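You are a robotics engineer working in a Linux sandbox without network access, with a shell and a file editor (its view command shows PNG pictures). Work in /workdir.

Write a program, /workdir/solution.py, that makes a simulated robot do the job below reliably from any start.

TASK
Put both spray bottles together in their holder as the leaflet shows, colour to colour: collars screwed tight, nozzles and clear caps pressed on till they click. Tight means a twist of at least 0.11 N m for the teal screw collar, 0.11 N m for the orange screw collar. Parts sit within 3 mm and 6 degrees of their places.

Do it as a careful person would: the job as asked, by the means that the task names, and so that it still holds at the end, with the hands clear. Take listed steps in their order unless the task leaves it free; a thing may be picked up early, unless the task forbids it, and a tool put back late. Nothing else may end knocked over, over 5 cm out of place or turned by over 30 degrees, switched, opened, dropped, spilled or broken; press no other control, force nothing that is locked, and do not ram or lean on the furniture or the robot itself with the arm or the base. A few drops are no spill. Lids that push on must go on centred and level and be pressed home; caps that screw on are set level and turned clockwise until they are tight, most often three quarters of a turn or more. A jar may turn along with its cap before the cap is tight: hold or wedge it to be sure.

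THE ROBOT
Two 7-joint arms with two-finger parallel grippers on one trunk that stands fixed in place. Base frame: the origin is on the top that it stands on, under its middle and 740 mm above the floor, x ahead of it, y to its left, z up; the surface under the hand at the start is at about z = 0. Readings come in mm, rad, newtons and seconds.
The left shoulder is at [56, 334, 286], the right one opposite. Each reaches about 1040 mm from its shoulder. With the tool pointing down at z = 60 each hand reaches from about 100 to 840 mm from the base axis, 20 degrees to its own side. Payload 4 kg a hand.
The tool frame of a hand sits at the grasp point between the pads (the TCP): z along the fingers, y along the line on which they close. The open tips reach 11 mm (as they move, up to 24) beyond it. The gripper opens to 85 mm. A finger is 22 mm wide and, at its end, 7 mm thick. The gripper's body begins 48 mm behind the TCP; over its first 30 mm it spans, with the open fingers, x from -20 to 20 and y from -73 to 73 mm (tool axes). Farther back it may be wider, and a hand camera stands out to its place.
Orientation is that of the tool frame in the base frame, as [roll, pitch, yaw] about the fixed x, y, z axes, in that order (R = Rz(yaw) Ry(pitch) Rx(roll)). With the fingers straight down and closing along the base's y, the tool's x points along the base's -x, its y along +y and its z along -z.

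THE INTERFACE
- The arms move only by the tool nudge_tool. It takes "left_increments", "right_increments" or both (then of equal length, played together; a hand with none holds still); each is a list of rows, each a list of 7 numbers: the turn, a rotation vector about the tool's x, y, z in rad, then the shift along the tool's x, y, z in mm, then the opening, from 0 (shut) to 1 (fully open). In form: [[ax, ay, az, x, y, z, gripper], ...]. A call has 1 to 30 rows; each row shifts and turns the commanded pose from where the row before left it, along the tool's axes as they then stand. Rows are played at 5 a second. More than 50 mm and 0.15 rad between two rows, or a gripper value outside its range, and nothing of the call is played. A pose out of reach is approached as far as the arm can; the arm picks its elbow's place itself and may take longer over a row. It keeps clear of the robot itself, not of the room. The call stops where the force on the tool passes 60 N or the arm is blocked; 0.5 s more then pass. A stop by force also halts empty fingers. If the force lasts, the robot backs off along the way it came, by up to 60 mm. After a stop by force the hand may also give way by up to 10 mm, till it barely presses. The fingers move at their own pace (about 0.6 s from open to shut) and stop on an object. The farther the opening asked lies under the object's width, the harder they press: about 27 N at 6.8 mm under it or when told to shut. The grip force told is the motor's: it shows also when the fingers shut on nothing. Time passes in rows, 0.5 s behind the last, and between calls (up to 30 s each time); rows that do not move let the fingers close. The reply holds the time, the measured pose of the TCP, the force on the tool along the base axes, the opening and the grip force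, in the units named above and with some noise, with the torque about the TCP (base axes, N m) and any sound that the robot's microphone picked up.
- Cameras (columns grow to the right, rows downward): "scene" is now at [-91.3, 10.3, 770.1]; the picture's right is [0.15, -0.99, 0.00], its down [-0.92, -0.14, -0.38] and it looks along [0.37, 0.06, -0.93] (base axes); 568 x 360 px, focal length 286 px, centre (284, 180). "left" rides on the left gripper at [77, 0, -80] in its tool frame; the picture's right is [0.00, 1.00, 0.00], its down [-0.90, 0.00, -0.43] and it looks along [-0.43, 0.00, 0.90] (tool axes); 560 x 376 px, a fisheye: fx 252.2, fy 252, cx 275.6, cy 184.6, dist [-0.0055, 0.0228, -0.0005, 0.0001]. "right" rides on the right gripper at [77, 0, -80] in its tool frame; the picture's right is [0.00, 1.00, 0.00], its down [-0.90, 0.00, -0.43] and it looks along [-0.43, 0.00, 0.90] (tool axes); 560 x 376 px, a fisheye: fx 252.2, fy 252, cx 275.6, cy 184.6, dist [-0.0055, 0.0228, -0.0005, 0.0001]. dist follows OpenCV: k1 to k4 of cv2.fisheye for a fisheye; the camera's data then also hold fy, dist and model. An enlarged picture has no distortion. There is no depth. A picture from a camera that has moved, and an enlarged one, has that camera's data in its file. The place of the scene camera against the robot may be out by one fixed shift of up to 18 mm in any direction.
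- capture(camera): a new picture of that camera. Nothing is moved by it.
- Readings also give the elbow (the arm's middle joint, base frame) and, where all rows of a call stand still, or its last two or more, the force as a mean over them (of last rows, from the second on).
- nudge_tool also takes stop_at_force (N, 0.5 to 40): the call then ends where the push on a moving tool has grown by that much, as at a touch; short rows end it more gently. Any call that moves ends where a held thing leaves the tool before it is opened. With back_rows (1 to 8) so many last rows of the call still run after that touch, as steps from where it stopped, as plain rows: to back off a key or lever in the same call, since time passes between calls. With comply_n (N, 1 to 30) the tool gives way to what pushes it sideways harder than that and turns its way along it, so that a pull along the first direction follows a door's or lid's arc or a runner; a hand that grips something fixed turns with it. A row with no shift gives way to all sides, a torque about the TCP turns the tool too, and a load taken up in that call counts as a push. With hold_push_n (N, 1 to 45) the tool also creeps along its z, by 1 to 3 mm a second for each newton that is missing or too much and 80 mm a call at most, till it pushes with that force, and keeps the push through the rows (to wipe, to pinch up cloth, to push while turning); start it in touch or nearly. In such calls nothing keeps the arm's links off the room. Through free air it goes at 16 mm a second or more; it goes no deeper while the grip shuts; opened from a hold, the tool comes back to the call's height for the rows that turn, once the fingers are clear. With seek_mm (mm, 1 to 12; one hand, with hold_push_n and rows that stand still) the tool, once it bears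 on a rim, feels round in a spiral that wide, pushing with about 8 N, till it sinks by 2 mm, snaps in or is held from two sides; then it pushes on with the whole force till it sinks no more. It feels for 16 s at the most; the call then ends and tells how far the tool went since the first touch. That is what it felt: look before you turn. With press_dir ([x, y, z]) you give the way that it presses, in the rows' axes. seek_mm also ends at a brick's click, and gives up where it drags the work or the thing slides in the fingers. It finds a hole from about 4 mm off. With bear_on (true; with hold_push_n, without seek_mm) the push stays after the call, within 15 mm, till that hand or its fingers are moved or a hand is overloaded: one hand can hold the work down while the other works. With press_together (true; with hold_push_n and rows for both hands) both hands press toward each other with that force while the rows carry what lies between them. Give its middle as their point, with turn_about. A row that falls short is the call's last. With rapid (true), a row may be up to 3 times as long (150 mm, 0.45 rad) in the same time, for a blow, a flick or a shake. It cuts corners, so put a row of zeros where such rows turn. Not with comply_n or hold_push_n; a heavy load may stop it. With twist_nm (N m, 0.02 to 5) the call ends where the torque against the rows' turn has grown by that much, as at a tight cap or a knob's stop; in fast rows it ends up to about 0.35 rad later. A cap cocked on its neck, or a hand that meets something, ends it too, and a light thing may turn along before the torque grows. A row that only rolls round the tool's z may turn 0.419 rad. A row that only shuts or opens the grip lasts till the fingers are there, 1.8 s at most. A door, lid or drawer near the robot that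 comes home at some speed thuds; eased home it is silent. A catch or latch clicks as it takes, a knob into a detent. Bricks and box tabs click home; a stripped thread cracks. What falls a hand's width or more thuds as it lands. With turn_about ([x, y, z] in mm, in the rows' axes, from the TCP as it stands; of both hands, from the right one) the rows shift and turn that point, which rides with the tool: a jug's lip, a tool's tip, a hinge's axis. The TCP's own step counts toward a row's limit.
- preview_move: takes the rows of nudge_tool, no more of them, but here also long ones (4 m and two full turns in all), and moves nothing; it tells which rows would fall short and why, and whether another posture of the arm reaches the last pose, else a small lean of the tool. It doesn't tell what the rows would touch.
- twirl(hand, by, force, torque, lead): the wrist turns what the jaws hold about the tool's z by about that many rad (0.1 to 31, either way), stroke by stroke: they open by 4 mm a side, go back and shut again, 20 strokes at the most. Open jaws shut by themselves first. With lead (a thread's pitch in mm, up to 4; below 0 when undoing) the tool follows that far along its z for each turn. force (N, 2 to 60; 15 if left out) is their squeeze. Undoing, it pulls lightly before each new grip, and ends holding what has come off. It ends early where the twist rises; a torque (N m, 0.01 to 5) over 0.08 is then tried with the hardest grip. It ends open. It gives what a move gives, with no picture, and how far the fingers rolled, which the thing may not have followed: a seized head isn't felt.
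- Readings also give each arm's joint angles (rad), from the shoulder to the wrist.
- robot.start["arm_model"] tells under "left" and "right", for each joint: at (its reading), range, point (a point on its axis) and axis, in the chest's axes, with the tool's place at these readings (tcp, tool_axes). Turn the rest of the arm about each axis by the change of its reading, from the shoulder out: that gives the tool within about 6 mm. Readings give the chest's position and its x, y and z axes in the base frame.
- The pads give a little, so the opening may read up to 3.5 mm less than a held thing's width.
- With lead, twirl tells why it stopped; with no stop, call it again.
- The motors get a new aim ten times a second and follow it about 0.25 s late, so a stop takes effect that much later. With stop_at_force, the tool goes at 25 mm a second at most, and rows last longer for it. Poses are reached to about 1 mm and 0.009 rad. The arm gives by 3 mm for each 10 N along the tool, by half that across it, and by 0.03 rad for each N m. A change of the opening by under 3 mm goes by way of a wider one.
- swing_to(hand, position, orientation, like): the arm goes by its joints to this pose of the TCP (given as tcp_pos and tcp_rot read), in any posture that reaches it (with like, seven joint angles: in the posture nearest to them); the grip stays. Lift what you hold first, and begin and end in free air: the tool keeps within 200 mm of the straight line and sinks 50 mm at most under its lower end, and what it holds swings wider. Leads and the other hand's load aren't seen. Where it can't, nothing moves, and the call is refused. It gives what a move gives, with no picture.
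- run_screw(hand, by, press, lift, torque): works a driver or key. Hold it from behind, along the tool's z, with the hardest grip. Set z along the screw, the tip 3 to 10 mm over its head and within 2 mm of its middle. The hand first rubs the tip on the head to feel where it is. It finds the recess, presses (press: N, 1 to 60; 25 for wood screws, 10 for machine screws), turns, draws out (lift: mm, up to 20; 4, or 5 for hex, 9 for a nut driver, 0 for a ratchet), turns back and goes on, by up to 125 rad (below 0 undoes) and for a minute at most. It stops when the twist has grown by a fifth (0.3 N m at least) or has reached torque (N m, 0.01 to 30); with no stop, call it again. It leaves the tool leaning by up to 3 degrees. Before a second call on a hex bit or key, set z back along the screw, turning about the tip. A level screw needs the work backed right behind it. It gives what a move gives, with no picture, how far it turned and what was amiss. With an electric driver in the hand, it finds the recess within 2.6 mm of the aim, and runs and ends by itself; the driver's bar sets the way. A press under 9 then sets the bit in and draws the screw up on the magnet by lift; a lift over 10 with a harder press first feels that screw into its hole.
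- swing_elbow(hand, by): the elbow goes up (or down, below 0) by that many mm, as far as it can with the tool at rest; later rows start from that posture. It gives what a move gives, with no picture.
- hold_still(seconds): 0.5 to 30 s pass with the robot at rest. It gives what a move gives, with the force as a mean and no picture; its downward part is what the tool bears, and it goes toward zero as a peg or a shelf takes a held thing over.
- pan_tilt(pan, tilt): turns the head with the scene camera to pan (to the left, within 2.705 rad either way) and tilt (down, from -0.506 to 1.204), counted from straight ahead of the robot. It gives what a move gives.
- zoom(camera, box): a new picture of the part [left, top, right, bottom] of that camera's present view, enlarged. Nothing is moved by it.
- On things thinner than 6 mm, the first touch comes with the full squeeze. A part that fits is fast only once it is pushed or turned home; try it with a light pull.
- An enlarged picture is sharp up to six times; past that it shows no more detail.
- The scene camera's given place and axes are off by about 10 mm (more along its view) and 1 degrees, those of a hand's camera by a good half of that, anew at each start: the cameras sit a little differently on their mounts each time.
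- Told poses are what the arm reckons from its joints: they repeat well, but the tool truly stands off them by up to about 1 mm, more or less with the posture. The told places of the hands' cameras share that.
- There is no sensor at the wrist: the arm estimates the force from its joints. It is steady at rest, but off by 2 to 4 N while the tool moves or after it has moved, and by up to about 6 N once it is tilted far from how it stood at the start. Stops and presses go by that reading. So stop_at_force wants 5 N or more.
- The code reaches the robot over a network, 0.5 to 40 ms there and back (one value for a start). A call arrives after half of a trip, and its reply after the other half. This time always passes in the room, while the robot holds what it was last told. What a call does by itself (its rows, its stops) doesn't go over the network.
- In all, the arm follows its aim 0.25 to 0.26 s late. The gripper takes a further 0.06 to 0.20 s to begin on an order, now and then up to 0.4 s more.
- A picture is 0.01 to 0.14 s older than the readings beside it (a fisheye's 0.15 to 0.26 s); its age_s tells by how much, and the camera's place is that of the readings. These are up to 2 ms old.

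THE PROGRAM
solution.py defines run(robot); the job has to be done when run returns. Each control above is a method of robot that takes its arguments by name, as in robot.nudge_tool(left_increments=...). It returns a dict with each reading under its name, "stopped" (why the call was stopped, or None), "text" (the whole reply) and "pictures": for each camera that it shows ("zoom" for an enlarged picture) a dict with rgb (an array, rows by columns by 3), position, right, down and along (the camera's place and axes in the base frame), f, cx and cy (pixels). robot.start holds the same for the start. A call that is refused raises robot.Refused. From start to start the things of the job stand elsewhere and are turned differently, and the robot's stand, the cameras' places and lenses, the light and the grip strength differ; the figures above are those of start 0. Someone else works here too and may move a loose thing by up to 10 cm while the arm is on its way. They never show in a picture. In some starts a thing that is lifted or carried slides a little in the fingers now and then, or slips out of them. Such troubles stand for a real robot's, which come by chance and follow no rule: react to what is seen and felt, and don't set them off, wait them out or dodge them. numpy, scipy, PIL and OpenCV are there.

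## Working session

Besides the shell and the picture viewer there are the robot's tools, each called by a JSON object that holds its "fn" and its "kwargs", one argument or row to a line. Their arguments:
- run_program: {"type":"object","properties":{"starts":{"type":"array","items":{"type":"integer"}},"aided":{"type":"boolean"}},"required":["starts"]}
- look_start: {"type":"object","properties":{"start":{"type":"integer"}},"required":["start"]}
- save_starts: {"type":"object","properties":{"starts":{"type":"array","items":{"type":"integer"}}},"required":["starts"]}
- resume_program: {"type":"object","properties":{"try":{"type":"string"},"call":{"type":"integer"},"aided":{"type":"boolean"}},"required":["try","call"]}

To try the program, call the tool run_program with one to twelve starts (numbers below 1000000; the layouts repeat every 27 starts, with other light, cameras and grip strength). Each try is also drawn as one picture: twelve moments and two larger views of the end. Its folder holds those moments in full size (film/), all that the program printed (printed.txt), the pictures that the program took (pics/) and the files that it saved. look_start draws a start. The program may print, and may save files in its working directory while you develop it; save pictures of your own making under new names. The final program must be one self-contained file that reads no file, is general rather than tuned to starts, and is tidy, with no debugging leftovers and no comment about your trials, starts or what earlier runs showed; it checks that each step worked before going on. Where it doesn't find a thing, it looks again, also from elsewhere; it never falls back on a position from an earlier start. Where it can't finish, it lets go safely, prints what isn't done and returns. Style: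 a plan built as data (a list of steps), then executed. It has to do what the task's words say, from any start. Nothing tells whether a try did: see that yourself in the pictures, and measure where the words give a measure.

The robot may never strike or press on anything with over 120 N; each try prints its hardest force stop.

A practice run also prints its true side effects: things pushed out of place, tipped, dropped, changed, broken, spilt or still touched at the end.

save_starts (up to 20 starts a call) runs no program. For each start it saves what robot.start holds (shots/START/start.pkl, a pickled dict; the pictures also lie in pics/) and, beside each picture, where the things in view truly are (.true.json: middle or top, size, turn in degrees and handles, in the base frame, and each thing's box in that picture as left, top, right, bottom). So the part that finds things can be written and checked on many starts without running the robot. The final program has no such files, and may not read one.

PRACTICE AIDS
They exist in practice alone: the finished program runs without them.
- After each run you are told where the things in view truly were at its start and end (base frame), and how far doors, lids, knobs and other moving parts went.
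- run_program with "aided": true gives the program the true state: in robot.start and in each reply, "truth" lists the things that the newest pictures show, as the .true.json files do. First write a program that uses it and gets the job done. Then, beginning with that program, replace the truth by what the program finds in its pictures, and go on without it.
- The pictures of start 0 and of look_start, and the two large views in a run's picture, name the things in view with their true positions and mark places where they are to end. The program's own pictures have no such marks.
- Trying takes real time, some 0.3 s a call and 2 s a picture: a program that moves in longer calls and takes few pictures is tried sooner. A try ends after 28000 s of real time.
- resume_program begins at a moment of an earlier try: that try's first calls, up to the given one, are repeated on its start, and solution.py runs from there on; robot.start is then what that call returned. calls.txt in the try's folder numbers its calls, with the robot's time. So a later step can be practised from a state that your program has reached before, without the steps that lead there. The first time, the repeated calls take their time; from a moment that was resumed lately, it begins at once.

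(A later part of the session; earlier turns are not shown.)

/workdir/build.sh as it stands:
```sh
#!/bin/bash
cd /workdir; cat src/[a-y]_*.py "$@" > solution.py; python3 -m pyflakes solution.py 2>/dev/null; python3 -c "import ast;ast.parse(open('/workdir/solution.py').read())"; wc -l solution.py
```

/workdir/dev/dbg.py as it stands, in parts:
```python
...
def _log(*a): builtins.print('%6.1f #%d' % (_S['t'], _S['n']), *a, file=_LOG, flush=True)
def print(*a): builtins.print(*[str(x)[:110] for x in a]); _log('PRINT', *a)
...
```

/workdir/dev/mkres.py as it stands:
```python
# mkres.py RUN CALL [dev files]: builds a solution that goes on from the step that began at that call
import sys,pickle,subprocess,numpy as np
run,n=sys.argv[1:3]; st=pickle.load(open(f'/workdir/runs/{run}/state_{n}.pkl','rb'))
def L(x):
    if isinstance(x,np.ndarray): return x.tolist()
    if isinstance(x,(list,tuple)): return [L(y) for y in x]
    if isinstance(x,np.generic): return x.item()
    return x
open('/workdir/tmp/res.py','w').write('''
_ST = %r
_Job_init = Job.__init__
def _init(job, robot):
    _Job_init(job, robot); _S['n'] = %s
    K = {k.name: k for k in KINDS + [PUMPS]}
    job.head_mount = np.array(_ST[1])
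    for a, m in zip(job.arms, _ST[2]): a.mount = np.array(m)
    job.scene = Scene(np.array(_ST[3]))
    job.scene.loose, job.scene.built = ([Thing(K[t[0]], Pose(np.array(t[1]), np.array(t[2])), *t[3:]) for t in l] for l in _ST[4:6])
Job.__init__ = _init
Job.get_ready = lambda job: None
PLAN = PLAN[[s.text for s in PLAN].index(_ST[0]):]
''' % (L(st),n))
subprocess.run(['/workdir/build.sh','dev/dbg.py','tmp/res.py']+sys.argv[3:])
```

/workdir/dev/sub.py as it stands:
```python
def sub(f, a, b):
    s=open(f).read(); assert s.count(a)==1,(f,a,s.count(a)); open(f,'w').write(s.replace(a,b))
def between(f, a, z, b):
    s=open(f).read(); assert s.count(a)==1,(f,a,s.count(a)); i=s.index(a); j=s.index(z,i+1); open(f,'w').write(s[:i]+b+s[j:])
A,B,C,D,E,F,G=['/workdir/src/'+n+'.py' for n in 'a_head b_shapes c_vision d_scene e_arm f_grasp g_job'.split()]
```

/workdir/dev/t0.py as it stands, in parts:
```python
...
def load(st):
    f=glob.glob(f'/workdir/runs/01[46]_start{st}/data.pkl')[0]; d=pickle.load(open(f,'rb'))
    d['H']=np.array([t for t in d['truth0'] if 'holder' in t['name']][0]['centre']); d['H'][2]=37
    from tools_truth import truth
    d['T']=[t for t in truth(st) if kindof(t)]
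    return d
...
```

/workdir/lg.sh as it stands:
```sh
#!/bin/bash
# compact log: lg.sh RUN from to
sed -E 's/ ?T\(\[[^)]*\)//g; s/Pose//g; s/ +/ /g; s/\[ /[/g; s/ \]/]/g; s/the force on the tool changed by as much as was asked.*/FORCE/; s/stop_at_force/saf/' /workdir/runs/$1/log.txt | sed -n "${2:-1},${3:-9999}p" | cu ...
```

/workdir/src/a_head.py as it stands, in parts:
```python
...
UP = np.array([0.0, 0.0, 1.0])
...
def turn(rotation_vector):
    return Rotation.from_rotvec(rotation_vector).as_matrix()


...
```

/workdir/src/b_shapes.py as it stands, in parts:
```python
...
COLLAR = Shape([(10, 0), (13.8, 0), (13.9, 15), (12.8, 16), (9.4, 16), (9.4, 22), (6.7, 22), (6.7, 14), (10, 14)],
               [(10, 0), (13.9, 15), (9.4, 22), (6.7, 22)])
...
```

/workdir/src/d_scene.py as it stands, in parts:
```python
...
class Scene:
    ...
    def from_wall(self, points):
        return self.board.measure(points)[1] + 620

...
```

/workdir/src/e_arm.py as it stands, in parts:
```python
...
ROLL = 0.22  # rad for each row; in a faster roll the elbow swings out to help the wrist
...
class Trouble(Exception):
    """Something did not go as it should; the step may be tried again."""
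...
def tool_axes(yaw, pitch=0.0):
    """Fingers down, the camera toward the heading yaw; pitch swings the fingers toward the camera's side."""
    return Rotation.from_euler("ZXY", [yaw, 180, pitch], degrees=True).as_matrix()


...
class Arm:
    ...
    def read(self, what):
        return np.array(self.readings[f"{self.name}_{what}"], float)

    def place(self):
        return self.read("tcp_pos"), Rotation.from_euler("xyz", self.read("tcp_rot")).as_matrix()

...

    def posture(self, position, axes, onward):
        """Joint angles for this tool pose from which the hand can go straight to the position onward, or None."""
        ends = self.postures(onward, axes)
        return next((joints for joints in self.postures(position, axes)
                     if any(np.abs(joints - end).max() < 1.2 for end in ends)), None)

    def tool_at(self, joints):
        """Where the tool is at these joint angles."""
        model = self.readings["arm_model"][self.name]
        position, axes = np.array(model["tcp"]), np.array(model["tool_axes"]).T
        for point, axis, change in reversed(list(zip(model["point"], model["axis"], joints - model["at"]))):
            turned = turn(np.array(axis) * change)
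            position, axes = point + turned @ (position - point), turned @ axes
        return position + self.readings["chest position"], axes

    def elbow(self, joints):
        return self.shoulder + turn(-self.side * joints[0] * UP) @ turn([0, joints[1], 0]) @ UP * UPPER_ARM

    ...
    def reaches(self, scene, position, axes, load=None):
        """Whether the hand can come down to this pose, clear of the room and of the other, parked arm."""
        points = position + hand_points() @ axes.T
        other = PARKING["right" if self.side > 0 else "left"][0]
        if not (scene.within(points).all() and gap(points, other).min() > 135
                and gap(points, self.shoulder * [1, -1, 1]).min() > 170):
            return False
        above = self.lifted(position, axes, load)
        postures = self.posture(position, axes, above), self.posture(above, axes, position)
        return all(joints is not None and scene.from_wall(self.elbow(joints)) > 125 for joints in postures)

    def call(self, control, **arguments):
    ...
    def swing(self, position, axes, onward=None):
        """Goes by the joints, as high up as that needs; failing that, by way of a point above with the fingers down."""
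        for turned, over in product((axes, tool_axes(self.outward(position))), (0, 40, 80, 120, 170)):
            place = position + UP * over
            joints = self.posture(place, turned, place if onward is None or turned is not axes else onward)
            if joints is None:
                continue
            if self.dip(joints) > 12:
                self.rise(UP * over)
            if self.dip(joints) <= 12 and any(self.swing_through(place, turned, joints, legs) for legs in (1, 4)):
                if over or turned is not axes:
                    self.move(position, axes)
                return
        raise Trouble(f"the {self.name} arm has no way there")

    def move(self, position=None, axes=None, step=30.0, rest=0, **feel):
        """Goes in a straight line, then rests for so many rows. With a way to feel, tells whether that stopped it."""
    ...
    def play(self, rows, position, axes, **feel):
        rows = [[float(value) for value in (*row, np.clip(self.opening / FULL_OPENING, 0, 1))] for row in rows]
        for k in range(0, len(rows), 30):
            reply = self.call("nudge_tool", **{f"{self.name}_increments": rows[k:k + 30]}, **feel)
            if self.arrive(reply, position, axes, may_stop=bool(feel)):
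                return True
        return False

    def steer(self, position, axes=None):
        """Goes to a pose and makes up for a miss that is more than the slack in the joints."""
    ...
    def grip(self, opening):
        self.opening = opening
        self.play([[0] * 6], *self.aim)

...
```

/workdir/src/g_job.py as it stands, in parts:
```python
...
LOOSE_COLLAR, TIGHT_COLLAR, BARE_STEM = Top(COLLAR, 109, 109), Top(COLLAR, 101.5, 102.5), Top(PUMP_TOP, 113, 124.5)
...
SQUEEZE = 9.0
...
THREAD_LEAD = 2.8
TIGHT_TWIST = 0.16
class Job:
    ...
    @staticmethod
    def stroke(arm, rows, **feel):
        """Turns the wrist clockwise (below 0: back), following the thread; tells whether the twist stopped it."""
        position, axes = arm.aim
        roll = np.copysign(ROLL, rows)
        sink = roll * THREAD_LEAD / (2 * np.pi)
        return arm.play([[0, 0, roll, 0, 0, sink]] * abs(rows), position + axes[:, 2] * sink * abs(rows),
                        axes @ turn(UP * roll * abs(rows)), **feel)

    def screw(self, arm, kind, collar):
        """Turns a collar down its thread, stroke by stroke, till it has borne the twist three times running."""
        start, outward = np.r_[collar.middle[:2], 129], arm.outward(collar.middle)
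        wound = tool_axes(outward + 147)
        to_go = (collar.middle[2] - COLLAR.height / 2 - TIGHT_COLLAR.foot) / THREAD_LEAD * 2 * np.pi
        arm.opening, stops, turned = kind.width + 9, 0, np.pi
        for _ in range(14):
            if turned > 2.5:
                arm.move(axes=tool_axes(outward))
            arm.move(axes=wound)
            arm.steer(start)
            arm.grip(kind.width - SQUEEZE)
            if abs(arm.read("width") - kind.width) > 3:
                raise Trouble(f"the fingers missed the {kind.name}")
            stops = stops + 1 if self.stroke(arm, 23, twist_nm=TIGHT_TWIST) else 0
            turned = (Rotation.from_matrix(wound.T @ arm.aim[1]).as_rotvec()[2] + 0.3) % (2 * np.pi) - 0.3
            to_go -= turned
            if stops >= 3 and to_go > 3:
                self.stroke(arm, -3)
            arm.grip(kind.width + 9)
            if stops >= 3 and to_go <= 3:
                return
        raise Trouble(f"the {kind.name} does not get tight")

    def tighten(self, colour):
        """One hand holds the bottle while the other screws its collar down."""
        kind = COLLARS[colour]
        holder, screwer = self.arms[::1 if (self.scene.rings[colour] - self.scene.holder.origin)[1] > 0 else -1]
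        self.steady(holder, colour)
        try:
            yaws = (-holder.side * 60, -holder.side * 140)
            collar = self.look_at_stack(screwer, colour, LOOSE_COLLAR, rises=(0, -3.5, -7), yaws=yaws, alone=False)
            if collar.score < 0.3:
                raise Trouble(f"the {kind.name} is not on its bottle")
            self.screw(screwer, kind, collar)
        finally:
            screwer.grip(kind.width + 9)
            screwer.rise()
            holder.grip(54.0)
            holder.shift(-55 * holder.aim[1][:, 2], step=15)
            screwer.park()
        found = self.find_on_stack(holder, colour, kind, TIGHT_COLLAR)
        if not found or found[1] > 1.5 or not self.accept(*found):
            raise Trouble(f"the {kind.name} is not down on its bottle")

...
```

```bash
cd /workdir && cat > tmp/x.py <<'E'

PLAN = PLAN[:1]
_stroke = Job.stroke
def _st(arm, rows, **feel):
    t0 = arm.read('wrist_torque'); a0 = arm.place()[1]
    r = _stroke(arm, rows, **feel)
    t1 = arm.read('wrist_torque')
    tu = (Rotation.from_matrix(a0.T @ arm.place()[1]).as_rotvec()[2] + 1) % (2 * np.pi) - 1
    arm.robot.capture(camera=arm.name)
    _log('STROKE', rows, r, 'turned %.2f' % tu, 'T0', t0, 'T1', t1, [(t['name'], t['centre'], t.get('yaw'), t.get('tilt')) for t in _S['last'] if t['centre'][2] > 50 and ('teal' in t['name'] or 'tube' in t['name'])])
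    return r
Job.stroke = staticmethod(_st)
def _screw(self, arm, kind, collar):
    start, outward = np.r_[collar.middle[:2], 129], arm.outward(collar.middle)
    wound = tool_axes(outward + 147)
    arm.opening, stops, turned = kind.width + 9, 0, np.pi
    for _ in range(12):
        if turned > 2.5:
            arm.move(axes=tool_axes(outward))
        arm.move(axes=wound)
        arm.steer(start)
        arm.grip(kind.width - SQUEEZE)
        self.stroke(arm, 23, twist_nm=TIGHT_TWIST)
        turned = (Rotation.from_matrix(wound.T @ arm.aim[1]).as_rotvec()[2] + 0.3) % (2 * np.pi) - 0.3
        stops = stops + 1 if turned < 0.8 else 0
        arm.grip(kind.width + 9)
        if stops >= 4: return
Job.screw = _screw
E
grep -n "" runs/035_start35/calls.txt | sed -n 310,318p | cut -c1-200; grep -c REFUSED runs/035_start35/log.txt; python3 dev/mkres.py 035_start35 313 tmp/x.py
```

```text
310:310 463.1 s zoom
311:311 465.3 s nudge_tool
312:312 466.2 s nudge_tool
313:313 466.2 s zoom
314:314 470.7 s swing_to
315:315 473.8 s swing_to
316:316 475.3 s nudge_tool
317:317 476.2 s nudge_tool
318:318 476.2 s zoom
0
1698 solution.py
```

{"fn": "resume_program", "kwargs": {
  "try": "035_start35",
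  "call": 313,
  "aided": true
}}

```text
start 35: the program ran to its end; ended at 631 s after 116 calls; force stops 0; side effects: none; picture: runs/038_start35/film.png
truly, at the start (base frame, mm): teal spray bottle middle [234.0, -233.0, 58.0], turned -125.0 degrees; pump with dip tube middle [365.0, -255.0, 68.0], turned -90.0 degrees; orange spray bottle middle [220.0, 352.0, 58.0], turned -178.0 degrees; pump with dip tube middle [365.0, 245.0, 68.0], turned -90.0 degrees; teal screw collar middle [394.0, -60.0, 20.0], turned 145.0 degrees; black spray nozzle middle [198.0, 24.0, 7.0], turned 3.0 degrees; clear dust cap middle [195.0, -56.0, 15.0], turned 64.0 degrees; orange screw collar middle [393.0, -169.0, 20.0], turned -55.0 degrees; black spray nozzle middle [440.0, 107.0, 16.0], turned 10.0 degrees; clear dust cap middle [415.0, -11.0, 24.0], turned -170.0 degrees; spray project board middle [365.0, -5.0, 51.0], turned -90.0 degrees; spray bottle leaflet middle [661.0, -17.0, 133.0], turned -88.0 degrees; bottle holder middle [290.0, -5.0, 23.0], turned -90.0 degrees
truly, at the end (base frame, mm): teal spray bottle middle [291.0, 39.0, 64.0], turned -62.0 degrees; pump with dip tube middle [290.0, -50.0, 80.0], turned -5.0 degrees; orange spray bottle middle [290.0, -50.0, 64.0], turned -72.0 degrees; pump with dip tube middle [292.0, 38.0, 80.0], turned -83.0 degrees; teal screw collar middle [291.0, 39.0, 113.0], turned -17.0 degrees; black spray nozzle middle [198.0, 24.0, 7.0], turned 3.0 degrees; clear dust cap middle [195.0, -56.0, 15.0], turned 64.0 degrees; orange screw collar middle [393.0, -169.0, 20.0], turned -55.0 degrees; black spray nozzle middle [440.0, 107.0, 16.0], turned 10.0 degrees; clear dust cap middle [415.0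, -11.0, 24.0], turned -170.0 degrees; teal tea towel middle [307.0, 507.0, 9.0], its own corners [[205.0, 629.0, 1.0], [216.0, 385.0, 1.0], [396.0, 382.0, 2.0], [407.0, 627.0, 1.0]], 53% lying open
Both spray bottles are put together.
```

```bash
cd /workdir && grep -E "STROKE|look_at_stack" runs/038_start35/log.txt | sed -E 's/ ?T\(\[[^)]*\)//g; s/Pose//g; s/ +/ /g; s/teal spray //g; s/teal screw //g; s/pump with dip //g' | cut -c1-330; python3 - <<'E'
import json,glob
f=sorted(glob.glob('/workdir/shots/*/pics/*.true.json'))[0]
print(f); print(json.dumps(json.load(open(f)))[:900])
E
```

```text
 488.2 #326 look_at_stack right teal Top120.0 ([291.72 37.11 119.72] t1.9 h-49 s0.74)
 500.1 #333 STROKE 23 True turned 1.45 T0 [ 0.01 -0.02 0. ] T1 [0.05 0. 0.18] [('bottle', [291.0, 38.0, 64.0], -55.0, 1), ('tube', [290.0, -50.0, 80.0], -5.0, 0), ('tube', [292.0, 37.0, 80.0], -76.0, 1), ('collar', [291.0, 37.0, 120.0], 124.0, 1)]
 509.6 #340 STROKE 23 True turned 1.49 T0 [0.15 0.18 0.05] T1 [0.13 0.16 0.13] [('bottle', [291.0, 38.0, 64.0], -55.0, 1), ('tube', [290.0, -50.0, 80.0], -5.0, 0), ('tube', [292.0, 37.0, 80.0], -76.0, 1), ('collar', [291.0, 37.0, 119.0], 40.0, 1)]
 523.7 #347 STROKE 23 False turned 5.06 T0 [0.19 0.07 0.15] T1 [0.21 0.39 0.07] [('bottle', [291.0, 38.0, 64.0], -56.0, 1), ('tube', [290.0, -50.0, 80.0], -5.0, 0), ('tube', [292.0, 38.0, 80.0], -76.0, 1), ('collar', [291.0, 38.0, 117.0], 110.0, 0)]
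 536.4 #355 STROKE 23 True turned 1.68 T0 [-0.01 0.21 0.09] T1 [0.11 0.35 0.1 ] [('bottle', [291.0, 38.0, 64.0], -56.0, 1), ('tube', [290.0, -50.0, 80.0], -5.0, 0), ('tube', [291.0, 38.0, 80.0], -76.0, 1), ('collar', [291.0, 38.0, 116.0], 13.0, 1)]
 550.4 #362 STROKE 23 False turned 5.06 T0 [0.09 0.37 0.07] T1 [-0.06 0.19 0.15] [('bottle', [291.0, 38.0, 64.0], -56.0, 1), ('tube', [290.0, -50.0, 80.0], -5.0, 0), ('tube', [292.0, 38.0, 80.0], -76.0, 1), ('collar', [291.0, 38.0, 113.0], 81.0, 1)]
 562.9 #370 STROKE 23 True turned 2.19 T0 [0.01 0.25 0.12] T1 [0. 0.05 0.04] [('bottle', [291.0, 39.0, 64.0], -59.0, 1), ('tube', [290.0, -50.0, 80.0], -5.0, 0), ('tube', [291.0, 38.0, 80.0], -79.0, 1), ('collar', [291.0, 38.0, 113.0], -24.0, 1)]
 571.2 #377 STROKE 23 True turned 0.07 T0 [-0.09 0.2 -0.02] T1 [0.09 0.17 0.11] [('bottle', [290.0, 38.0, 64.0], -59.0, 1), ('tube', [290.0, -50.0, 80.0], -5.0, 0), ('tube', [291.0, 38.0, 80.0], -80.0, 1), ('collar', [291.0, 38.0, 113.0], -24.0, 1)]
 576.4 #384 STROKE 23 True turned 0.09 T0 [ 0.16 0.46 -0.01] T1 [ 0.08 0.13 -0.1 ] [('bottle', [291.0, 38.0, 64.0], -59.0, 1), ('tube', [290.0, -50.0, 80.0], -5.0, 0), ('tube', [292.0, 38.0, 80.0], -80.0, 1), ('collar', [292.0, 38.0, 113.0], -24.0, 1)]
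 582.2 #391 STROKE 23 True turned 0.13 T0 [-0.05 0.33 0.04] T1 [0.25 0.24 0.07] [('bottle', [291.0, 38.0, 64.0], -60.0, 1), ('tube', [290.0, -50.0, 80.0], -5.0, 0), ('tube', [292.0, 38.0, 80.0], -80.0, 1), ('collar', [292.0, 38.0, 113.0], -25.0, 1)]
 591.5 #400 STROKE 23 True turned 2.24 T0 [0.17 0.22 0.23] T1 [-0.01 0.36 0.02] [('bottle', [291.0, 38.0, 64.0], -61.0, 0), ('tube', [290.0, -50.0, 80.0], -5.0, 0), ('tube', [292.0, 38.0, 80.0], -82.0, 0), ('collar', [292.0, 38.0, 113.0], -26.0, 0)]
 599.9 #407 STROKE 23 True turned 0.28 T0 [0.07 0.2 0.26] T1 [-0.06 0.41 0.11] [('bottle', [291.0, 38.0, 64.0], -62.0, 1), ('tube', [290.0, -50.0, 80.0], -5.0, 0), ('tube', [292.0, 38.0, 80.0], -83.0, 1), ('collar', [292.0, 38.0, 113.0], -18.0, 1)]
 606.1 #414 STROKE 23 True turned 0.24 T0 [0.07 0.25 0.09] T1 [0.16 0.17 0.01] [('bottle', [291.0, 38.0, 64.0], -62.0, 1), ('tube', [290.0, -50.0, 80.0], -5.0, 0), ('tube', [292.0, 38.0, 80.0], -83.0, 1), ('collar', [292.0, 38.0, 113.0], -17.0, 1)]
 626.6 #428 look_at_stack left teal Top112.5 ([291.86 38.45 111.78] t1.0 h-53 s0.69)
/workdir/shots/0/pics/000_left.true.json
{"time_s": 0.0, "things": [{"name": "teal spray bottle", "centre": [151.0, -36.0, 17.0], "size": [34.0, 34.0, 98.0], "yaw": 97.0, "tilt": 90, "foot_top_z": [-2.0, 36.0], "box": [54, -64, 122, 15]}, {"name": "pump with dip tube", "centre": [365.0, -155.0, 68.0], "size": [18.0, 18.0, 110.0], "yaw": -90.0, "tilt": 0, "foot_top_z": [13.0, 123.0], "box": [8, 95, 22, 110]}, {"name": "orange spray bottle", "centre": [347.0, 405.0, 58.0], "size": [34.0, 34.0, 98.0], "yaw": 104.0, "tilt": 0, "foot_top_z": [9.0, 107.0], "box": [327, 38, 368, 70]}, {"name": "pump with dip tube", "centre": [365.0, 345.0, 68.0], "size": [18.0, 18.0, 110.0], "yaw": -90.0, "tilt": 0, "foot_top_z": [13.0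, 123.0], "box": [301, 56, 316, 71]}, {"name": "teal screw collar", "centre": [376.0, -13.0, 20.0], "size": [28.0, 28.0, 22.0], "yaw": 79.0, "tilt": 0, "foot_top_z": [9.0, 31.0], "box": [90, 78, 109, 98]}, {"name": "blac
```

```bash
cd /workdir && sed -n 360,365p runs/038_start35/calls.txt; cat > tmp/x.py <<'E'

def _run(robot):
    job = Job(robot); arm = job.arms[1]; job.arms[0].opening = 25.0
    def rep(tag):
        r = robot.hold_still(seconds=1.0); arm.readings.update(r)
        robot.capture(camera='right')
        T = {t['name']: t for t in _S['last']}
        c, b = T['teal screw collar'], T['teal spray bottle']
        _log('REP', tag, 'tool %.1f' % np.degrees(arm.read('tcp_rot')[2]), 'Tz %.3f' % r['right_wrist_torque'][2], 'L %.3f' % r['left_wrist_torque'][2], 'w', r['right_width'], 'g', r['right_grip_force'], 'col', c['yaw'], 'bot', b['yaw'], 'rel', c['yaw'] - b['yaw'], c['centre'][2])
    start = np.r_[291.7, 37.6, 129]; outward = arm.outward(start); wound = tool_axes(outward + 147)
    arm.opening = 36.8
    arm.move(axes=tool_axes(outward)); arm.move(axes=wound); arm.steer(start)
    rep('open'); rep('open'); rep('open')
    arm.grip(18.8); rep('grip'); rep('grip')
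    def tw(a):
        p, x = arm.aim
        arm.play([[0, 0, a, 0, 0, 0]], p, x @ turn(UP * a))
    for k in range(4): tw(0.2); rep('t.2')
    for k in range(30): tw(0.06); rep('t')
    for k in range(4):
        arm.grip(36.8); rep('opened')
        tw(-0.1); rep('back')
        arm.grip(18.8); rep('grip')
    for k in range(8): tw(0.06); rep('t')
    for k in range(14): tw(-0.06); rep('undo')
    arm.grip(36.8); rep('opened')
E
./build.sh dev/dbg.py tmp/x.py
```

```text
360 543.7 s nudge_tool
361 550.4 s nudge_tool
362 550.4 s capture
363 551.5 s nudge_tool
364 554.4 s nudge_tool
365 557.3 s nudge_tool
1683 solution.py
```

{"fn": "resume_program", "kwargs": {
  "try": "038_start35",
  "call": 363,
  "aided": true
}}

```text
start 35: the program ran to its end; ended at 729 s after 222 calls; force stops 0; side effects: ms bottle teal is still touched; picture: runs/039_start35/film.png
truly, at the start (base frame, mm): teal spray bottle middle [234.0, -233.0, 58.0], turned -125.0 degrees; pump with dip tube middle [365.0, -255.0, 68.0], turned -90.0 degrees; orange spray bottle middle [220.0, 352.0, 58.0], turned -178.0 degrees; pump with dip tube middle [365.0, 245.0, 68.0], turned -90.0 degrees; teal screw collar middle [394.0, -60.0, 20.0], turned 145.0 degrees; black spray nozzle middle [198.0, 24.0, 7.0], turned 3.0 degrees; clear dust cap middle [195.0, -56.0, 15.0], turned 64.0 degrees; orange screw collar middle [393.0, -169.0, 20.0], turned -55.0 degrees; black spray nozzle middle [440.0, 107.0, 16.0], turned 10.0 degrees; clear dust cap middle [415.0, -11.0, 24.0], turned -170.0 degrees; spray project board middle [365.0, -5.0, 51.0], turned -90.0 degrees; spray bottle leaflet middle [661.0, -17.0, 133.0], turned -88.0 degrees; bottle holder middle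 [290.0, -5.0, 23.0], turned -90.0 degrees
truly, at the end (base frame, mm): teal spray bottle middle [291.0, 39.0, 64.0], turned -61.0 degrees; pump with dip tube middle [290.0, -50.0, 80.0], turned -5.0 degrees; orange spray bottle middle [290.0, -50.0, 64.0], turned -72.0 degrees; pump with dip tube middle [292.0, 38.0, 80.0], turned -82.0 degrees; teal screw collar middle [291.0, 38.0, 113.0], turned 21.0 degrees; black spray nozzle middle [198.0, 24.0, 7.0], turned 3.0 degrees; clear dust cap middle [195.0, -56.0, 15.0], turned 64.0 degrees; orange screw collar middle [393.0, -169.0, 20.0], turned -55.0 degrees; black spray nozzle middle [440.0, 107.0, 16.0], turned 10.0 degrees; clear dust cap middle [415.0, -11.0, 24.0], turned -170.0 degrees; bottle holder middle [290.0, -6.0, 23.0], turned -90.0 degrees; spray project board middle [365.0, -5.0, 51.0], turned -90.0 degrees; spray bottle leaflet middle [661.0, -17.0, 133.0], turned -88.0 degrees
```

```bash
cd /workdir && grep -E "REP" runs/039_start35/log.txt | cut -d' ' -f4- | sed 's/REP //' | cut -c1-110
```

```text
open tool -155.3 Tz -0.060 L -0.150 w 36.5 g 0.1 col 81.0 bot -56.0 rel 137.0 113.0
open tool -155.3 Tz -0.080 L -0.170 w 36.5 g 0.1 col 81.0 bot -56.0 rel 137.0 113.0
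open tool -155.3 Tz -0.040 L -0.170 w 36.5 g 0.1 col 81.0 bot -56.0 rel 137.0 113.0
grip tool -155.3 Tz -0.140 L -0.210 w 28.1 g 21.1 col 81.0 bot -56.0 rel 137.0 113.0
grip tool -155.3 Tz -0.160 L -0.180 w 28.1 g 21.6 col 81.0 bot -56.0 rel 137.0 113.0
t.2 tool -166.6 Tz 0.190 L -0.170 w 28.1 g 21.3 col 69.0 bot -56.0 rel 125.0 113.0
t.2 tool -178.3 Tz 0.170 L -0.200 w 28.1 g 21.8 col 58.0 bot -56.0 rel 114.0 113.0
t.2 tool 170.5 Tz -0.070 L -0.040 w 28.1 g 21.3 col 46.0 bot -56.0 rel 102.0 113.0
t.2 tool 158.9 Tz 0.260 L -0.180 w 28.1 g 22.1 col 35.0 bot -56.0 rel 91.0 113.0
t tool 155.6 Tz 0.090 L -0.280 w 28.1 g 20.7 col 32.0 bot -56.0 rel 88.0 113.0
t tool 151.9 Tz 0.270 L -0.260 w 28.1 g 21.6 col 28.0 bot -56.0 rel 84.0 113.0
t tool 148.6 Tz -0.030 L -0.190 w 28.1 g 20.8 col 25.0 bot -56.0 rel 81.0 113.0
t tool 145.0 Tz -0.040 L -0.060 w 28.1 g 21.6 col 21.0 bot -56.0 rel 77.0 113.0
t tool 141.8 Tz 0.280 L -0.130 w 28.1 g 21.7 col 18.0 bot -56.0 rel 74.0 113.0
t tool 138.3 Tz 0.010 L -0.180 w 28.1 g 21.3 col 14.0 bot -56.0 rel 70.0 113.0
t tool 135.1 Tz 0.150 L -0.220 w 28.1 g 21.5 col 11.0 bot -56.0 rel 67.0 113.0
t tool 131.4 Tz 0.080 L -0.130 w 28.1 g 21.6 col 7.0 bot -56.0 rel 63.0 113.0
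t tool 127.8 Tz 0.250 L -0.130 w 28.1 g 21.5 col 4.0 bot -56.0 rel 60.0 113.0
t tool 124.4 Tz 0.190 L 0.010 w 28.1 g 21.3 col 0.0 bot -56.0 rel 56.0 113.0
t tool 121.2 Tz 0.130 L -0.040 w 28.1 g 20.8 col -3.0 bot -56.0 rel 53.0 113.0
t tool 117.6 Tz 0.140 L -0.170 w 28.1 g 21.5 col -7.0 bot -56.0 rel 49.0 113.0
t tool 114.3 Tz -0.010 L -0.180 w 28.1 g 21.7 col -10.0 bot -56.0 rel 46.0 113.0
t tool 110.7 Tz 0.060 L -0.180 w 28.1 g 21.2 col -13.0 bot -56.0 rel 43.0 113.0
t tool 107.4 Tz -0.060 L -0.150 w 28.1 g 21.2 col -17.0 bot -56.0 rel 39.0 113.0
t tool 103.8 Tz -0.150 L -0.090 w 28.1 g 21.5 col -20.0 bot -56.0 rel 36.0 113.0
t tool 100.9 Tz 0.330 L -0.390 w 28.1 g 21.8 col -22.0 bot -57.0 rel 35.0 113.0
t tool 97.3 Tz 0.200 L -0.340 w 28.1 g 21.9 col -22.0 bot -56.0 rel 34.0 113.0
t tool 93.7 Tz 0.360 L -0.290 w 28.1 g 21.0 col -22.0 bot -56.0 rel 34.0 113.0
t tool 90.1 Tz 0.140 L -0.190 w 27.6 g 21.1 col -22.0 bot -56.0 rel 34.0 113.0
t tool 86.8 Tz 0.110 L -0.090 w 27.1 g 20.0 col -21.0 bot -56.0 rel 35.0 113.0
t tool 83.8 Tz 0.380 L -0.350 w 27.1 g 20.4 col -22.0 bot -57.0 rel 35.0 113.0
t tool 80.4 Tz 0.120 L -0.140 w 27.1 g 20.2 col -24.0 bot -59.0 rel 35.0 113.0
t tool 77.1 Tz 0.330 L -0.360 w 27.1 g 20.3 col -25.0 bot -60.0 rel 35.0 113.0
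t tool 73.4 Tz 0.290 L -0.390 w 27.6 g 20.8 col -25.0 bot -60.0 rel 35.0 113.0
t tool 69.9 Tz 0.200 L -0.450 w 28.1 g 20.9 col -25.0 bot -60.0 rel 35.0 113.0
t tool 66.5 Tz 0.160 L -0.390 w 28.1 g 22.0 col -25.0 bot -60.0 rel 35.0 113.0
t tool 63.0 Tz 0.070 L -0.350 w 28.1 g 21.6 col -25.0 bot -60.0 rel 35.0 113.0
t tool 59.5 Tz 0.170 L -0.260 w 27.6 g 21.6 col -25.0 bot -60.0 rel 35.0 113.0
t tool 55.9 Tz 0.150 L -0.360 w 27.6 g 20.8 col -25.0 bot -60.0 rel 35.0 113.0
opened tool 55.9 Tz 0.010 L -0.180 w 36.7 g 0.0 col -24.0 bot -59.0 rel 35.0 113.0
back tool 61.3 Tz 0.100 L -0.150 w 36.7 g 0.1 col -24.0 bot -59.0 rel 35.0 113.0
grip tool 61.3 Tz 0.070 L -0.070 w 28.1 g 20.8 col -25.0 bot -59.0 rel 34.0 113.0
opened tool 61.3 Tz 0.010 L -0.080 w 37.2 g 0.1 col -25.0 bot -59.0 rel 34.0 113.0
back tool 67.0 Tz -0.080 L -0.050 w 37.2 g 0.0 col -25.0 bot -59.0 rel 34.0 113.0
grip tool 67.0 Tz -0.070 L -0.050 w 28.1 g 20.1 col -25.0 bot -59.0 rel 34.0 113.0
opened tool 67.0 Tz -0.110 L -0.040 w 37.2 g 0.1 col -25.0 bot -59.0 rel 34.0 113.0
back tool 72.7 Tz 0.210 L -0.090 w 37.2 g 0.0 col -25.0 bot -59.0 rel 34.0 113.0
grip tool 72.8 Tz 0.180 L -0.080 w 27.6 g 24.5 col -25.0 bot -59.0 rel 34.0 113.0
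opened tool 72.8 Tz 0.140 L -0.050 w 36.7 g 0.2 col -25.0 bot -59.0 rel 34.0 113.0
back tool 78.6 Tz 0.130 L -0.110 w 36.7 g 0.0 col -25.0 bot -59.0 rel 34.0 113.0
grip tool 78.6 Tz 0.030 L -0.020 w 27.1 g 24.5 col -25.0 bot -59.0 rel 34.0 113.0
t tool 75.9 Tz 0.340 L -0.480 w 27.1 g 24.9 col -27.0 bot -61.0 rel 34.0 113.0
t tool 72.5 Tz 0.370 L -0.400 w 27.6 g 24.7 col -27.0 bot -62.0 rel 35.0 113.0
t tool 69.0 Tz 0.540 L -0.380 w 27.6 g 24.8 col -27.0 bot -62.0 rel 35.0 113.0
t tool 65.2 Tz 0.280 L -0.350 w 28.1 g 24.5 col -27.0 bot -62.0 rel 35.0 113.0
t tool 61.9 Tz 0.310 L -0.350 w 28.1 g 25.0 col -27.0 bot -62.0 rel 35.0 113.0
t tool 58.3 Tz 0.120 L -0.260 w 28.1 g 24.9 col -27.0 bot -61.0 rel 34.0 113.0
t tool 54.7 Tz 0.170 L -0.210 w 27.6 g 24.8 col -27.0 bot -61.0 rel 34.0 113.0
t tool 51.4 Tz 0.150 L -0.160 w 27.1 g 25.0 col -27.0 bot -61.0 rel 34.0 113.0
undo tool 54.4 Tz 0.070 L -0.110 w 27.1 g 24.5 col -23.0 bot -61.0 rel 38.0 113.0
undo tool 57.8 Tz 0.200 L -0.100 w 27.1 g 24.4 col -20.0 bot -61.0 rel 41.0 113.0
undo tool 61.5 Tz 0.010 L -0.110 w 27.1 g 24.5 col -16.0 bot -61.0 rel 45.0 113.0
undo tool 65.0 Tz -0.020 L -0.100 w 27.1 g 24.6 col -13.0 bot -61.0 rel 48.0 113.0
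undo tool 68.3 Tz 0.060 L -0.140 w 27.1 g 25.0 col -9.0 bot -61.0 rel 52.0 113.0
undo tool 71.7 Tz 0.120 L -0.160 w 27.1 g 24.7 col -6.0 bot -61.0 rel 55.0 113.0
undo tool 75.0 Tz 0.140 L -0.190 w 27.1 g 24.7 col -3.0 bot -61.0 rel 58.0 113.0
undo tool 78.3 Tz 0.160 L -0.080 w 27.1 g 24.8 col 0.0 bot -61.0 rel 61.0 113.0
undo tool 82.1 Tz 0.070 L -0.140 w 27.1 g 24.7 col 4.0 bot -61.0 rel 65.0 113.0
undo tool 85.3 Tz 0.110 L -0.120 w 27.1 g 24.1 col 8.0 bot -61.0 rel 69.0 113.0
undo tool 88.7 Tz 0.160 L -0.220 w 27.1 g 24.9 col 11.0 bot -61.0 rel 72.0 113.0
undo tool 92.4 Tz 0.060 L -0.200 w 27.1 g 24.4 col 15.0 bot -61.0 rel 76.0 113.0
undo tool 95.9 Tz -0.120 L -0.050 w 27.1 g 24.3 col 18.0 bot -61.0 rel 79.0 113.0
undo tool 99.2 Tz 0.030 L -0.190 w 27.1 g 24.8 col 21.0 bot -61.0 rel 82.0 113.0
opened tool 99.2 Tz -0.030 L -0.130 w 36.5 g 0.0 col 21.0 bot -61.0 rel 82.0 113.0
```

```bash
cd /workdir && grep -rhoi "heard[^]']*" runs/*/log.txt | sed -E 's/[0-9.]+/N/g' | sort | uniq -c | sort -rn | head; for d in runs/03[25]_*; do echo -n "$d "; grep twist_nm $d/log.txt | grep -o "g [0-9.]* {" | awk '{if($2>m)m=$2}END{printf "%s; ", m}'; done; echo; sed -n '/^def spots/,/^def calibrate/p' src/c_vision.py | head -150
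```

```text
     94 heard: snap
      4 heard: thud
      1 heard: pop
runs/032_start27 24.7; runs/032_start30 37.4; runs/032_start37 40.9; runs/032_start38 33.9; runs/032_start40 26.5; runs/032_start41 35.8; runs/032_start44 30.9; runs/032_start50 42.1; runs/035_start33 ; runs/035_start34 25.1; runs/035_start35 24.8; runs/035_start36 26.8; runs/035_start39 30.9; runs/035_start42 39.9; runs/035_start43 34.7; runs/035_start55 43.9; runs/035_start56 36.7; runs/035_start58 34.5; runs/035_start64 41.7; runs/035_start71 26.2; 
def spots(view, kind, least=0.12):
    """The pixels where a patch of the kind's tint and size stands out, the clearest first."""
    size = kind.shape.radius * view.scale(view.on_level(view.size / 2, 0))
    shrink = min(4 / size, 1)
    tint = cv2.resize(view.tint(kind.tint), None, fx=shrink, fy=shrink, interpolation=cv2.INTER_AREA)
    size *= shrink
    stands_out = cv2.GaussianBlur(tint, (0, 0), 0.7 * size) - cv2.GaussianBlur(tint, (0, 0), 2 * size)
    rows, columns = np.nonzero((stands_out == cv2.dilate(stands_out, np.ones((7, 7)))) & (stands_out > least))
    order = np.argsort(-stands_out[rows, columns])
    return (np.c_[columns, rows][order] + 0.5) / shrink


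def contrast(kind, pose, view):
    """How much more of the kind's tint lies inside its outline than just outside."""
    inside = view.cover(kind.shape, pose)
    outside = view.cover(kind.shape, pose, 5) & ~view.cover(kind.shape, pose, 1)
    tint = view.tint(kind.tint)
    return tint[inside].sum() / (inside.sum() + 1) - tint[outside].sum() / (outside.sum() + 1)


def rests(shape, view, pixel, ground):
    """The ways in which a part may stand or lie at this pixel. A pump lies on its flange and the end of its tube."""
    if shape is PUMP:
        flange = view.on_level(pixel, ground(view.on_level(pixel, 14)) + shape.radius)
        ends = [flange - FLANGE * heading(a) for a in range(0, 360, 4)]
        axes = [unit(flange - np.r_[end[:2], ground(end) + 1]) for end in ends]
        return [Pose(flange - axis * (FLANGE - shape.height / 2), axis) for axis in axes]
    long = shape.height > 4 * shape.radius
    axes = [UP, -UP] + [heading(a) for a in np.arange(0, 360, 7.5 if long else 15)]
    if not long:
        axes += [unit(UP + 0.45 * heading(a)) for a in range(0, 360, 45)]
    floors = [ground(view.on_level(pixel, 5 + shape.drop(axis))) for axis in axes]
    return [Pose(view.on_level(pixel, floor + shape.drop(axis)), axis) for axis, floor in zip(axes, floors)]


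def lies(kind, view, pixel, ground):
    """The likeliest poses of a part of that kind at this pixel, the best first."""
    shape = kind.shape
    slid = slide(shape, rests(shape, view, pixel, ground), view, 4 + 0.35 * shape.height)
    tried = slid[:3] + [pose for pose in slid[3:] if abs(pose.axis[2]) == 1]
    tried += [Pose(slid[0].middle, -slid[0].axis)]
    poses = [fit(shape, pose, [view], [3, 3, 1.5, 0.1, 0.1, 0.1], reach=1.5 * shape.spacing + 1) for pose in tried]
    return sorted(poses, key=lambda pose: -pose.score)


def identify(kind, views, guess, ground):
    """How the part near a guess rests, from pictures taken from different sides."""
    shape = kind.shape
    guesses = [pose for view in views for pose in lies(kind, view, view.project(guess.middle), ground)]
    guesses += [guess, Pose(guesses[0].middle, -guesses[0].axis)]
    poses = [fit(shape, guess, views, [3, 3, 3, 0.15, 0.15, 0.15], reach=2) for guess in guesses]
    pose = max(poses, key=lambda pose: pose.score * (1.03 if pose.tilt < 5 else 1))
    axis = np.sign(pose.axis[2]) * UP if abs(pose.axis[2]) > 0.995 else pose.axis
    axis = unit(axis * [1, 1, 0]) if abs(axis[2]) < 0.05 else axis
    level = ground(pose.middle) + shape.drop(axis)
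    if abs(axis[2]) in (0, 1) and abs(level - pose.middle[2]) < 3.5:
        play = [2, 2, 0.01, 1e-4, 1e-4, 0.05]
        pose = fit(shape, Pose(np.r_[pose.middle[:2], level], axis), views, play, reach=1.5)
    return pose


def ring_edges(view, guess, reach):
    """Finds a ring of the holder near a guess: its pose, the pixels on its edges and their radii."""
    nearer = [Pose(guess + (view.eye - guess) * share, UP) for share in np.linspace(-0.135, 0.135, 7)]
    ring = max((fit(RING, pose, [view], [3, 3, 25, 0.02, 0.02, 0.02], upright(unit(view.eye - pose.middle)))
                for pose in slide(RING, nearer, view, reach)[:3]), key=lambda pose: pose.score)
    points, pixels, normals = view.trace(RING, ring)
    radii = np.linalg.norm(points - ring.middle, axis=1)
    off, sure = view.probe(pixels, normals, max(0.6 * view.scale(guess), 1.5))
    good = (sure > 0.6) & (np.abs(off) < max(0.4 * view.scale(guess), 1))
    ring = Pose(view.on_level(view.project(ring.middle), guess[2]), UP, ring.score)
    return ring, (pixels + normals * off[:, None])[good], radii[good]


def calibrate(sightings, rings, ring_play):
```

```bash
cd /workdir && grep -rl "heard: pop" runs/*/log.txt; cat > tmp/ed.py <<'E'
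exec(open('dev/sub.py').read())
between(G, "    def screw(self, arm, kind, collar):", "    def tighten(", '''    def screw(self, arm, kind, collar):
        """Turns a collar down the length of its thread, and on till it has borne the twist twice running.

        The wrist swings back a little when the twist stops it, so the last turn is a plain one, till the pads slip."""
        start, outward = np.r_[collar.middle[:2], 129], arm.outward(collar.middle)
        wound = tool_axes(outward + 147)
        foot = min(collar.middle[2] - COLLAR.height / 2 + 1.2, LOOSE_COLLAR.foot)
        to_go = (foot - TIGHT_COLLAR.foot) / THREAD_LEAD * 2 * np.pi
        arm.opening, borne, turned = kind.width + 9, 0, np.pi
        for _ in range(14):
            if turned > 2.5:
                arm.move(axes=tool_axes(outward))
            arm.move(axes=wound)
            arm.steer(start)
            arm.grip(kind.width - SQUEEZE)
            if abs(arm.read("width") - kind.width) > 3:
                raise Trouble(f"the fingers missed the {kind.name}")
            if to_go > 0:
                self.stroke(arm, min(to_go + ROLL, 5))
            else:
                self.stroke(arm, 3, twist_nm=TIGHT_TWIST)
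            turned = (Rotation.from_matrix(wound.T @ arm.aim[1]).as_rotvec()[2] + 0.3) % (2 * np.pi) - 0.3
            borne = borne + 1 if to_go <= 0 and turned < 0.8 else 0
            to_go -= turned
            if borne == 2:
                self.stroke(arm, 1.2)
                return
            arm.grip(kind.width + 9)
        raise Trouble(f"the {kind.name} does not get tight")

''')
between(G, "    def stroke(arm, rows, **feel):", "    def screw(", '''    def stroke(arm, by, **feel):
        """Turns the wrist clockwise, following the thread."""
        (position, axes), count = arm.aim, int(np.ceil(by / ROLL))
        sink = by * THREAD_LEAD / (2 * np.pi)
        arm.play([[0, 0, by / count, 0, 0, sink / count]] * count, position + axes[:, 2] * sink, axes @ turn(UP * by), **feel)

''')
# postures
between(E, "    def posture(self, position, axes, onward):", "    def tool_at(", '''    def postures_toward(self, position, axes, onward):
        """The joint angles for this tool pose from which the hand can go straight to the position onward."""
        ends = self.postures(onward, axes)
        return [joints for joints in self.postures(position, axes) if any(np.abs(joints - end).max() < 1.2 for end in ends)]

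''')
sub(E, '''        postures = self.posture(position, axes, above), self.posture(above, axes, position)
        return all(joints is not None and scene.from_wall(self.elbow(joints)) > 125 for joints in postures)
''', '''        ends = self.postures_toward(position, axes, above), self.postures_toward(above, axes, position)
        return all(postures and scene.from_wall(self.elbow(postures[0])) > 125 for postures in ends)
''')
sub(E, '''        for turned, over in product((axes, tool_axes(self.outward(position))), (0, 40, 80, 120, 170)):
            place = position + UP * over
            joints = self.posture(place, turned, place if onward is None or turned is not axes else onward)
            if joints is None:
                continue
''', '''        for choice, turned, over in product((0, 1), (axes, tool_axes(self.outward(position))), (0, 40, 80, 120, 170)):
            place = position + UP * over
            postures = self.postures_toward(place, turned, place if onward is None or turned is not axes else onward)
            if len(postures) <= choice:
                continue
            joints = postures[choice]
''')
E
python3 tmp/ed.py; grep -n "posture(" src/*.py dev/*.py | head; ./lg.sh 035_start64 | grep -n "STEP\|PRINT" | tail -22 | cut -c1-140
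```

```text
runs/022_start6/log.txt
dev/e13.py:4:    def st(t): _log('X', t, a.place()[0], 'q', a.read('joint angles'), 'want', a.posture(*a.place()), 'elbow', a.read('elbow'), 'L', job.arms[0].place()[0])
dev/e13.py:6:        k = dict(like=a.posture(p, R).tolist()) if like else {}
dev/e8.py:14:        t=rd['time_s']; t0=time.time(); a.swing(p,R); q=a.posture(p,R)
218:1193.1 #698 PRINT press a nozzle onto the orange bottle: the nozzle is no longer where it was
227:1245.6 #727 PRINT press a nozzle onto the orange bottle: the fingers missed the nozzle
236:1294.6 #756 PRINT press a nozzle onto the orange bottle: the fingers missed the nozzle
237:1294.6 #756 === STEP press a cap onto the teal bottle real 2560
258:1375.9 #808 PRINT press a cap onto the teal bottle: the left arm has no way there
262:1376.8 #820 PRINT press a cap onto the teal bottle: the left arm has no way there
266:1376.8 #826 PRINT press a cap onto the teal bottle: the left arm has no way there
270:1383.5 #837 PRINT press a cap onto the teal bottle: the left arm has no way there
274:1387.3 #846 PRINT press a cap onto the teal bottle: the left arm has no way there
278:1388.3 #858 PRINT press a cap onto the teal bottle: the left arm has no way there
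282:1392.2 #867 PRINT press a cap onto the teal bottle: the left arm has no way there
286:1393.2 #876 PRINT press a cap onto the teal bottle: the left arm has no way there
287:1393.2 #876 === STEP clear the hands real 2813
291:1397.4 #886 PRINT clear the hands: the left arm has no way there
295:1398.5 #894 PRINT clear the hands: the left arm has no way there
299:1402.4 #902 PRINT clear the hands: the left arm has no way there
303:1403.4 #910 PRINT clear the hands: the left arm has no way there
307:1403.4 #917 PRINT clear the hands: the left arm has no way there
311:1403.4 #926 PRINT clear the hands: the left arm has no way there
315:1410.4 #935 PRINT clear the hands: the left arm has no way there
319:1414.0 #945 PRINT clear the hands: the left arm has no way there
320:1414.0 #945 PRINT Not done: press a nozzle onto the orange bottle; press a cap onto the teal bottle; press a cap onto the orange bottle
```

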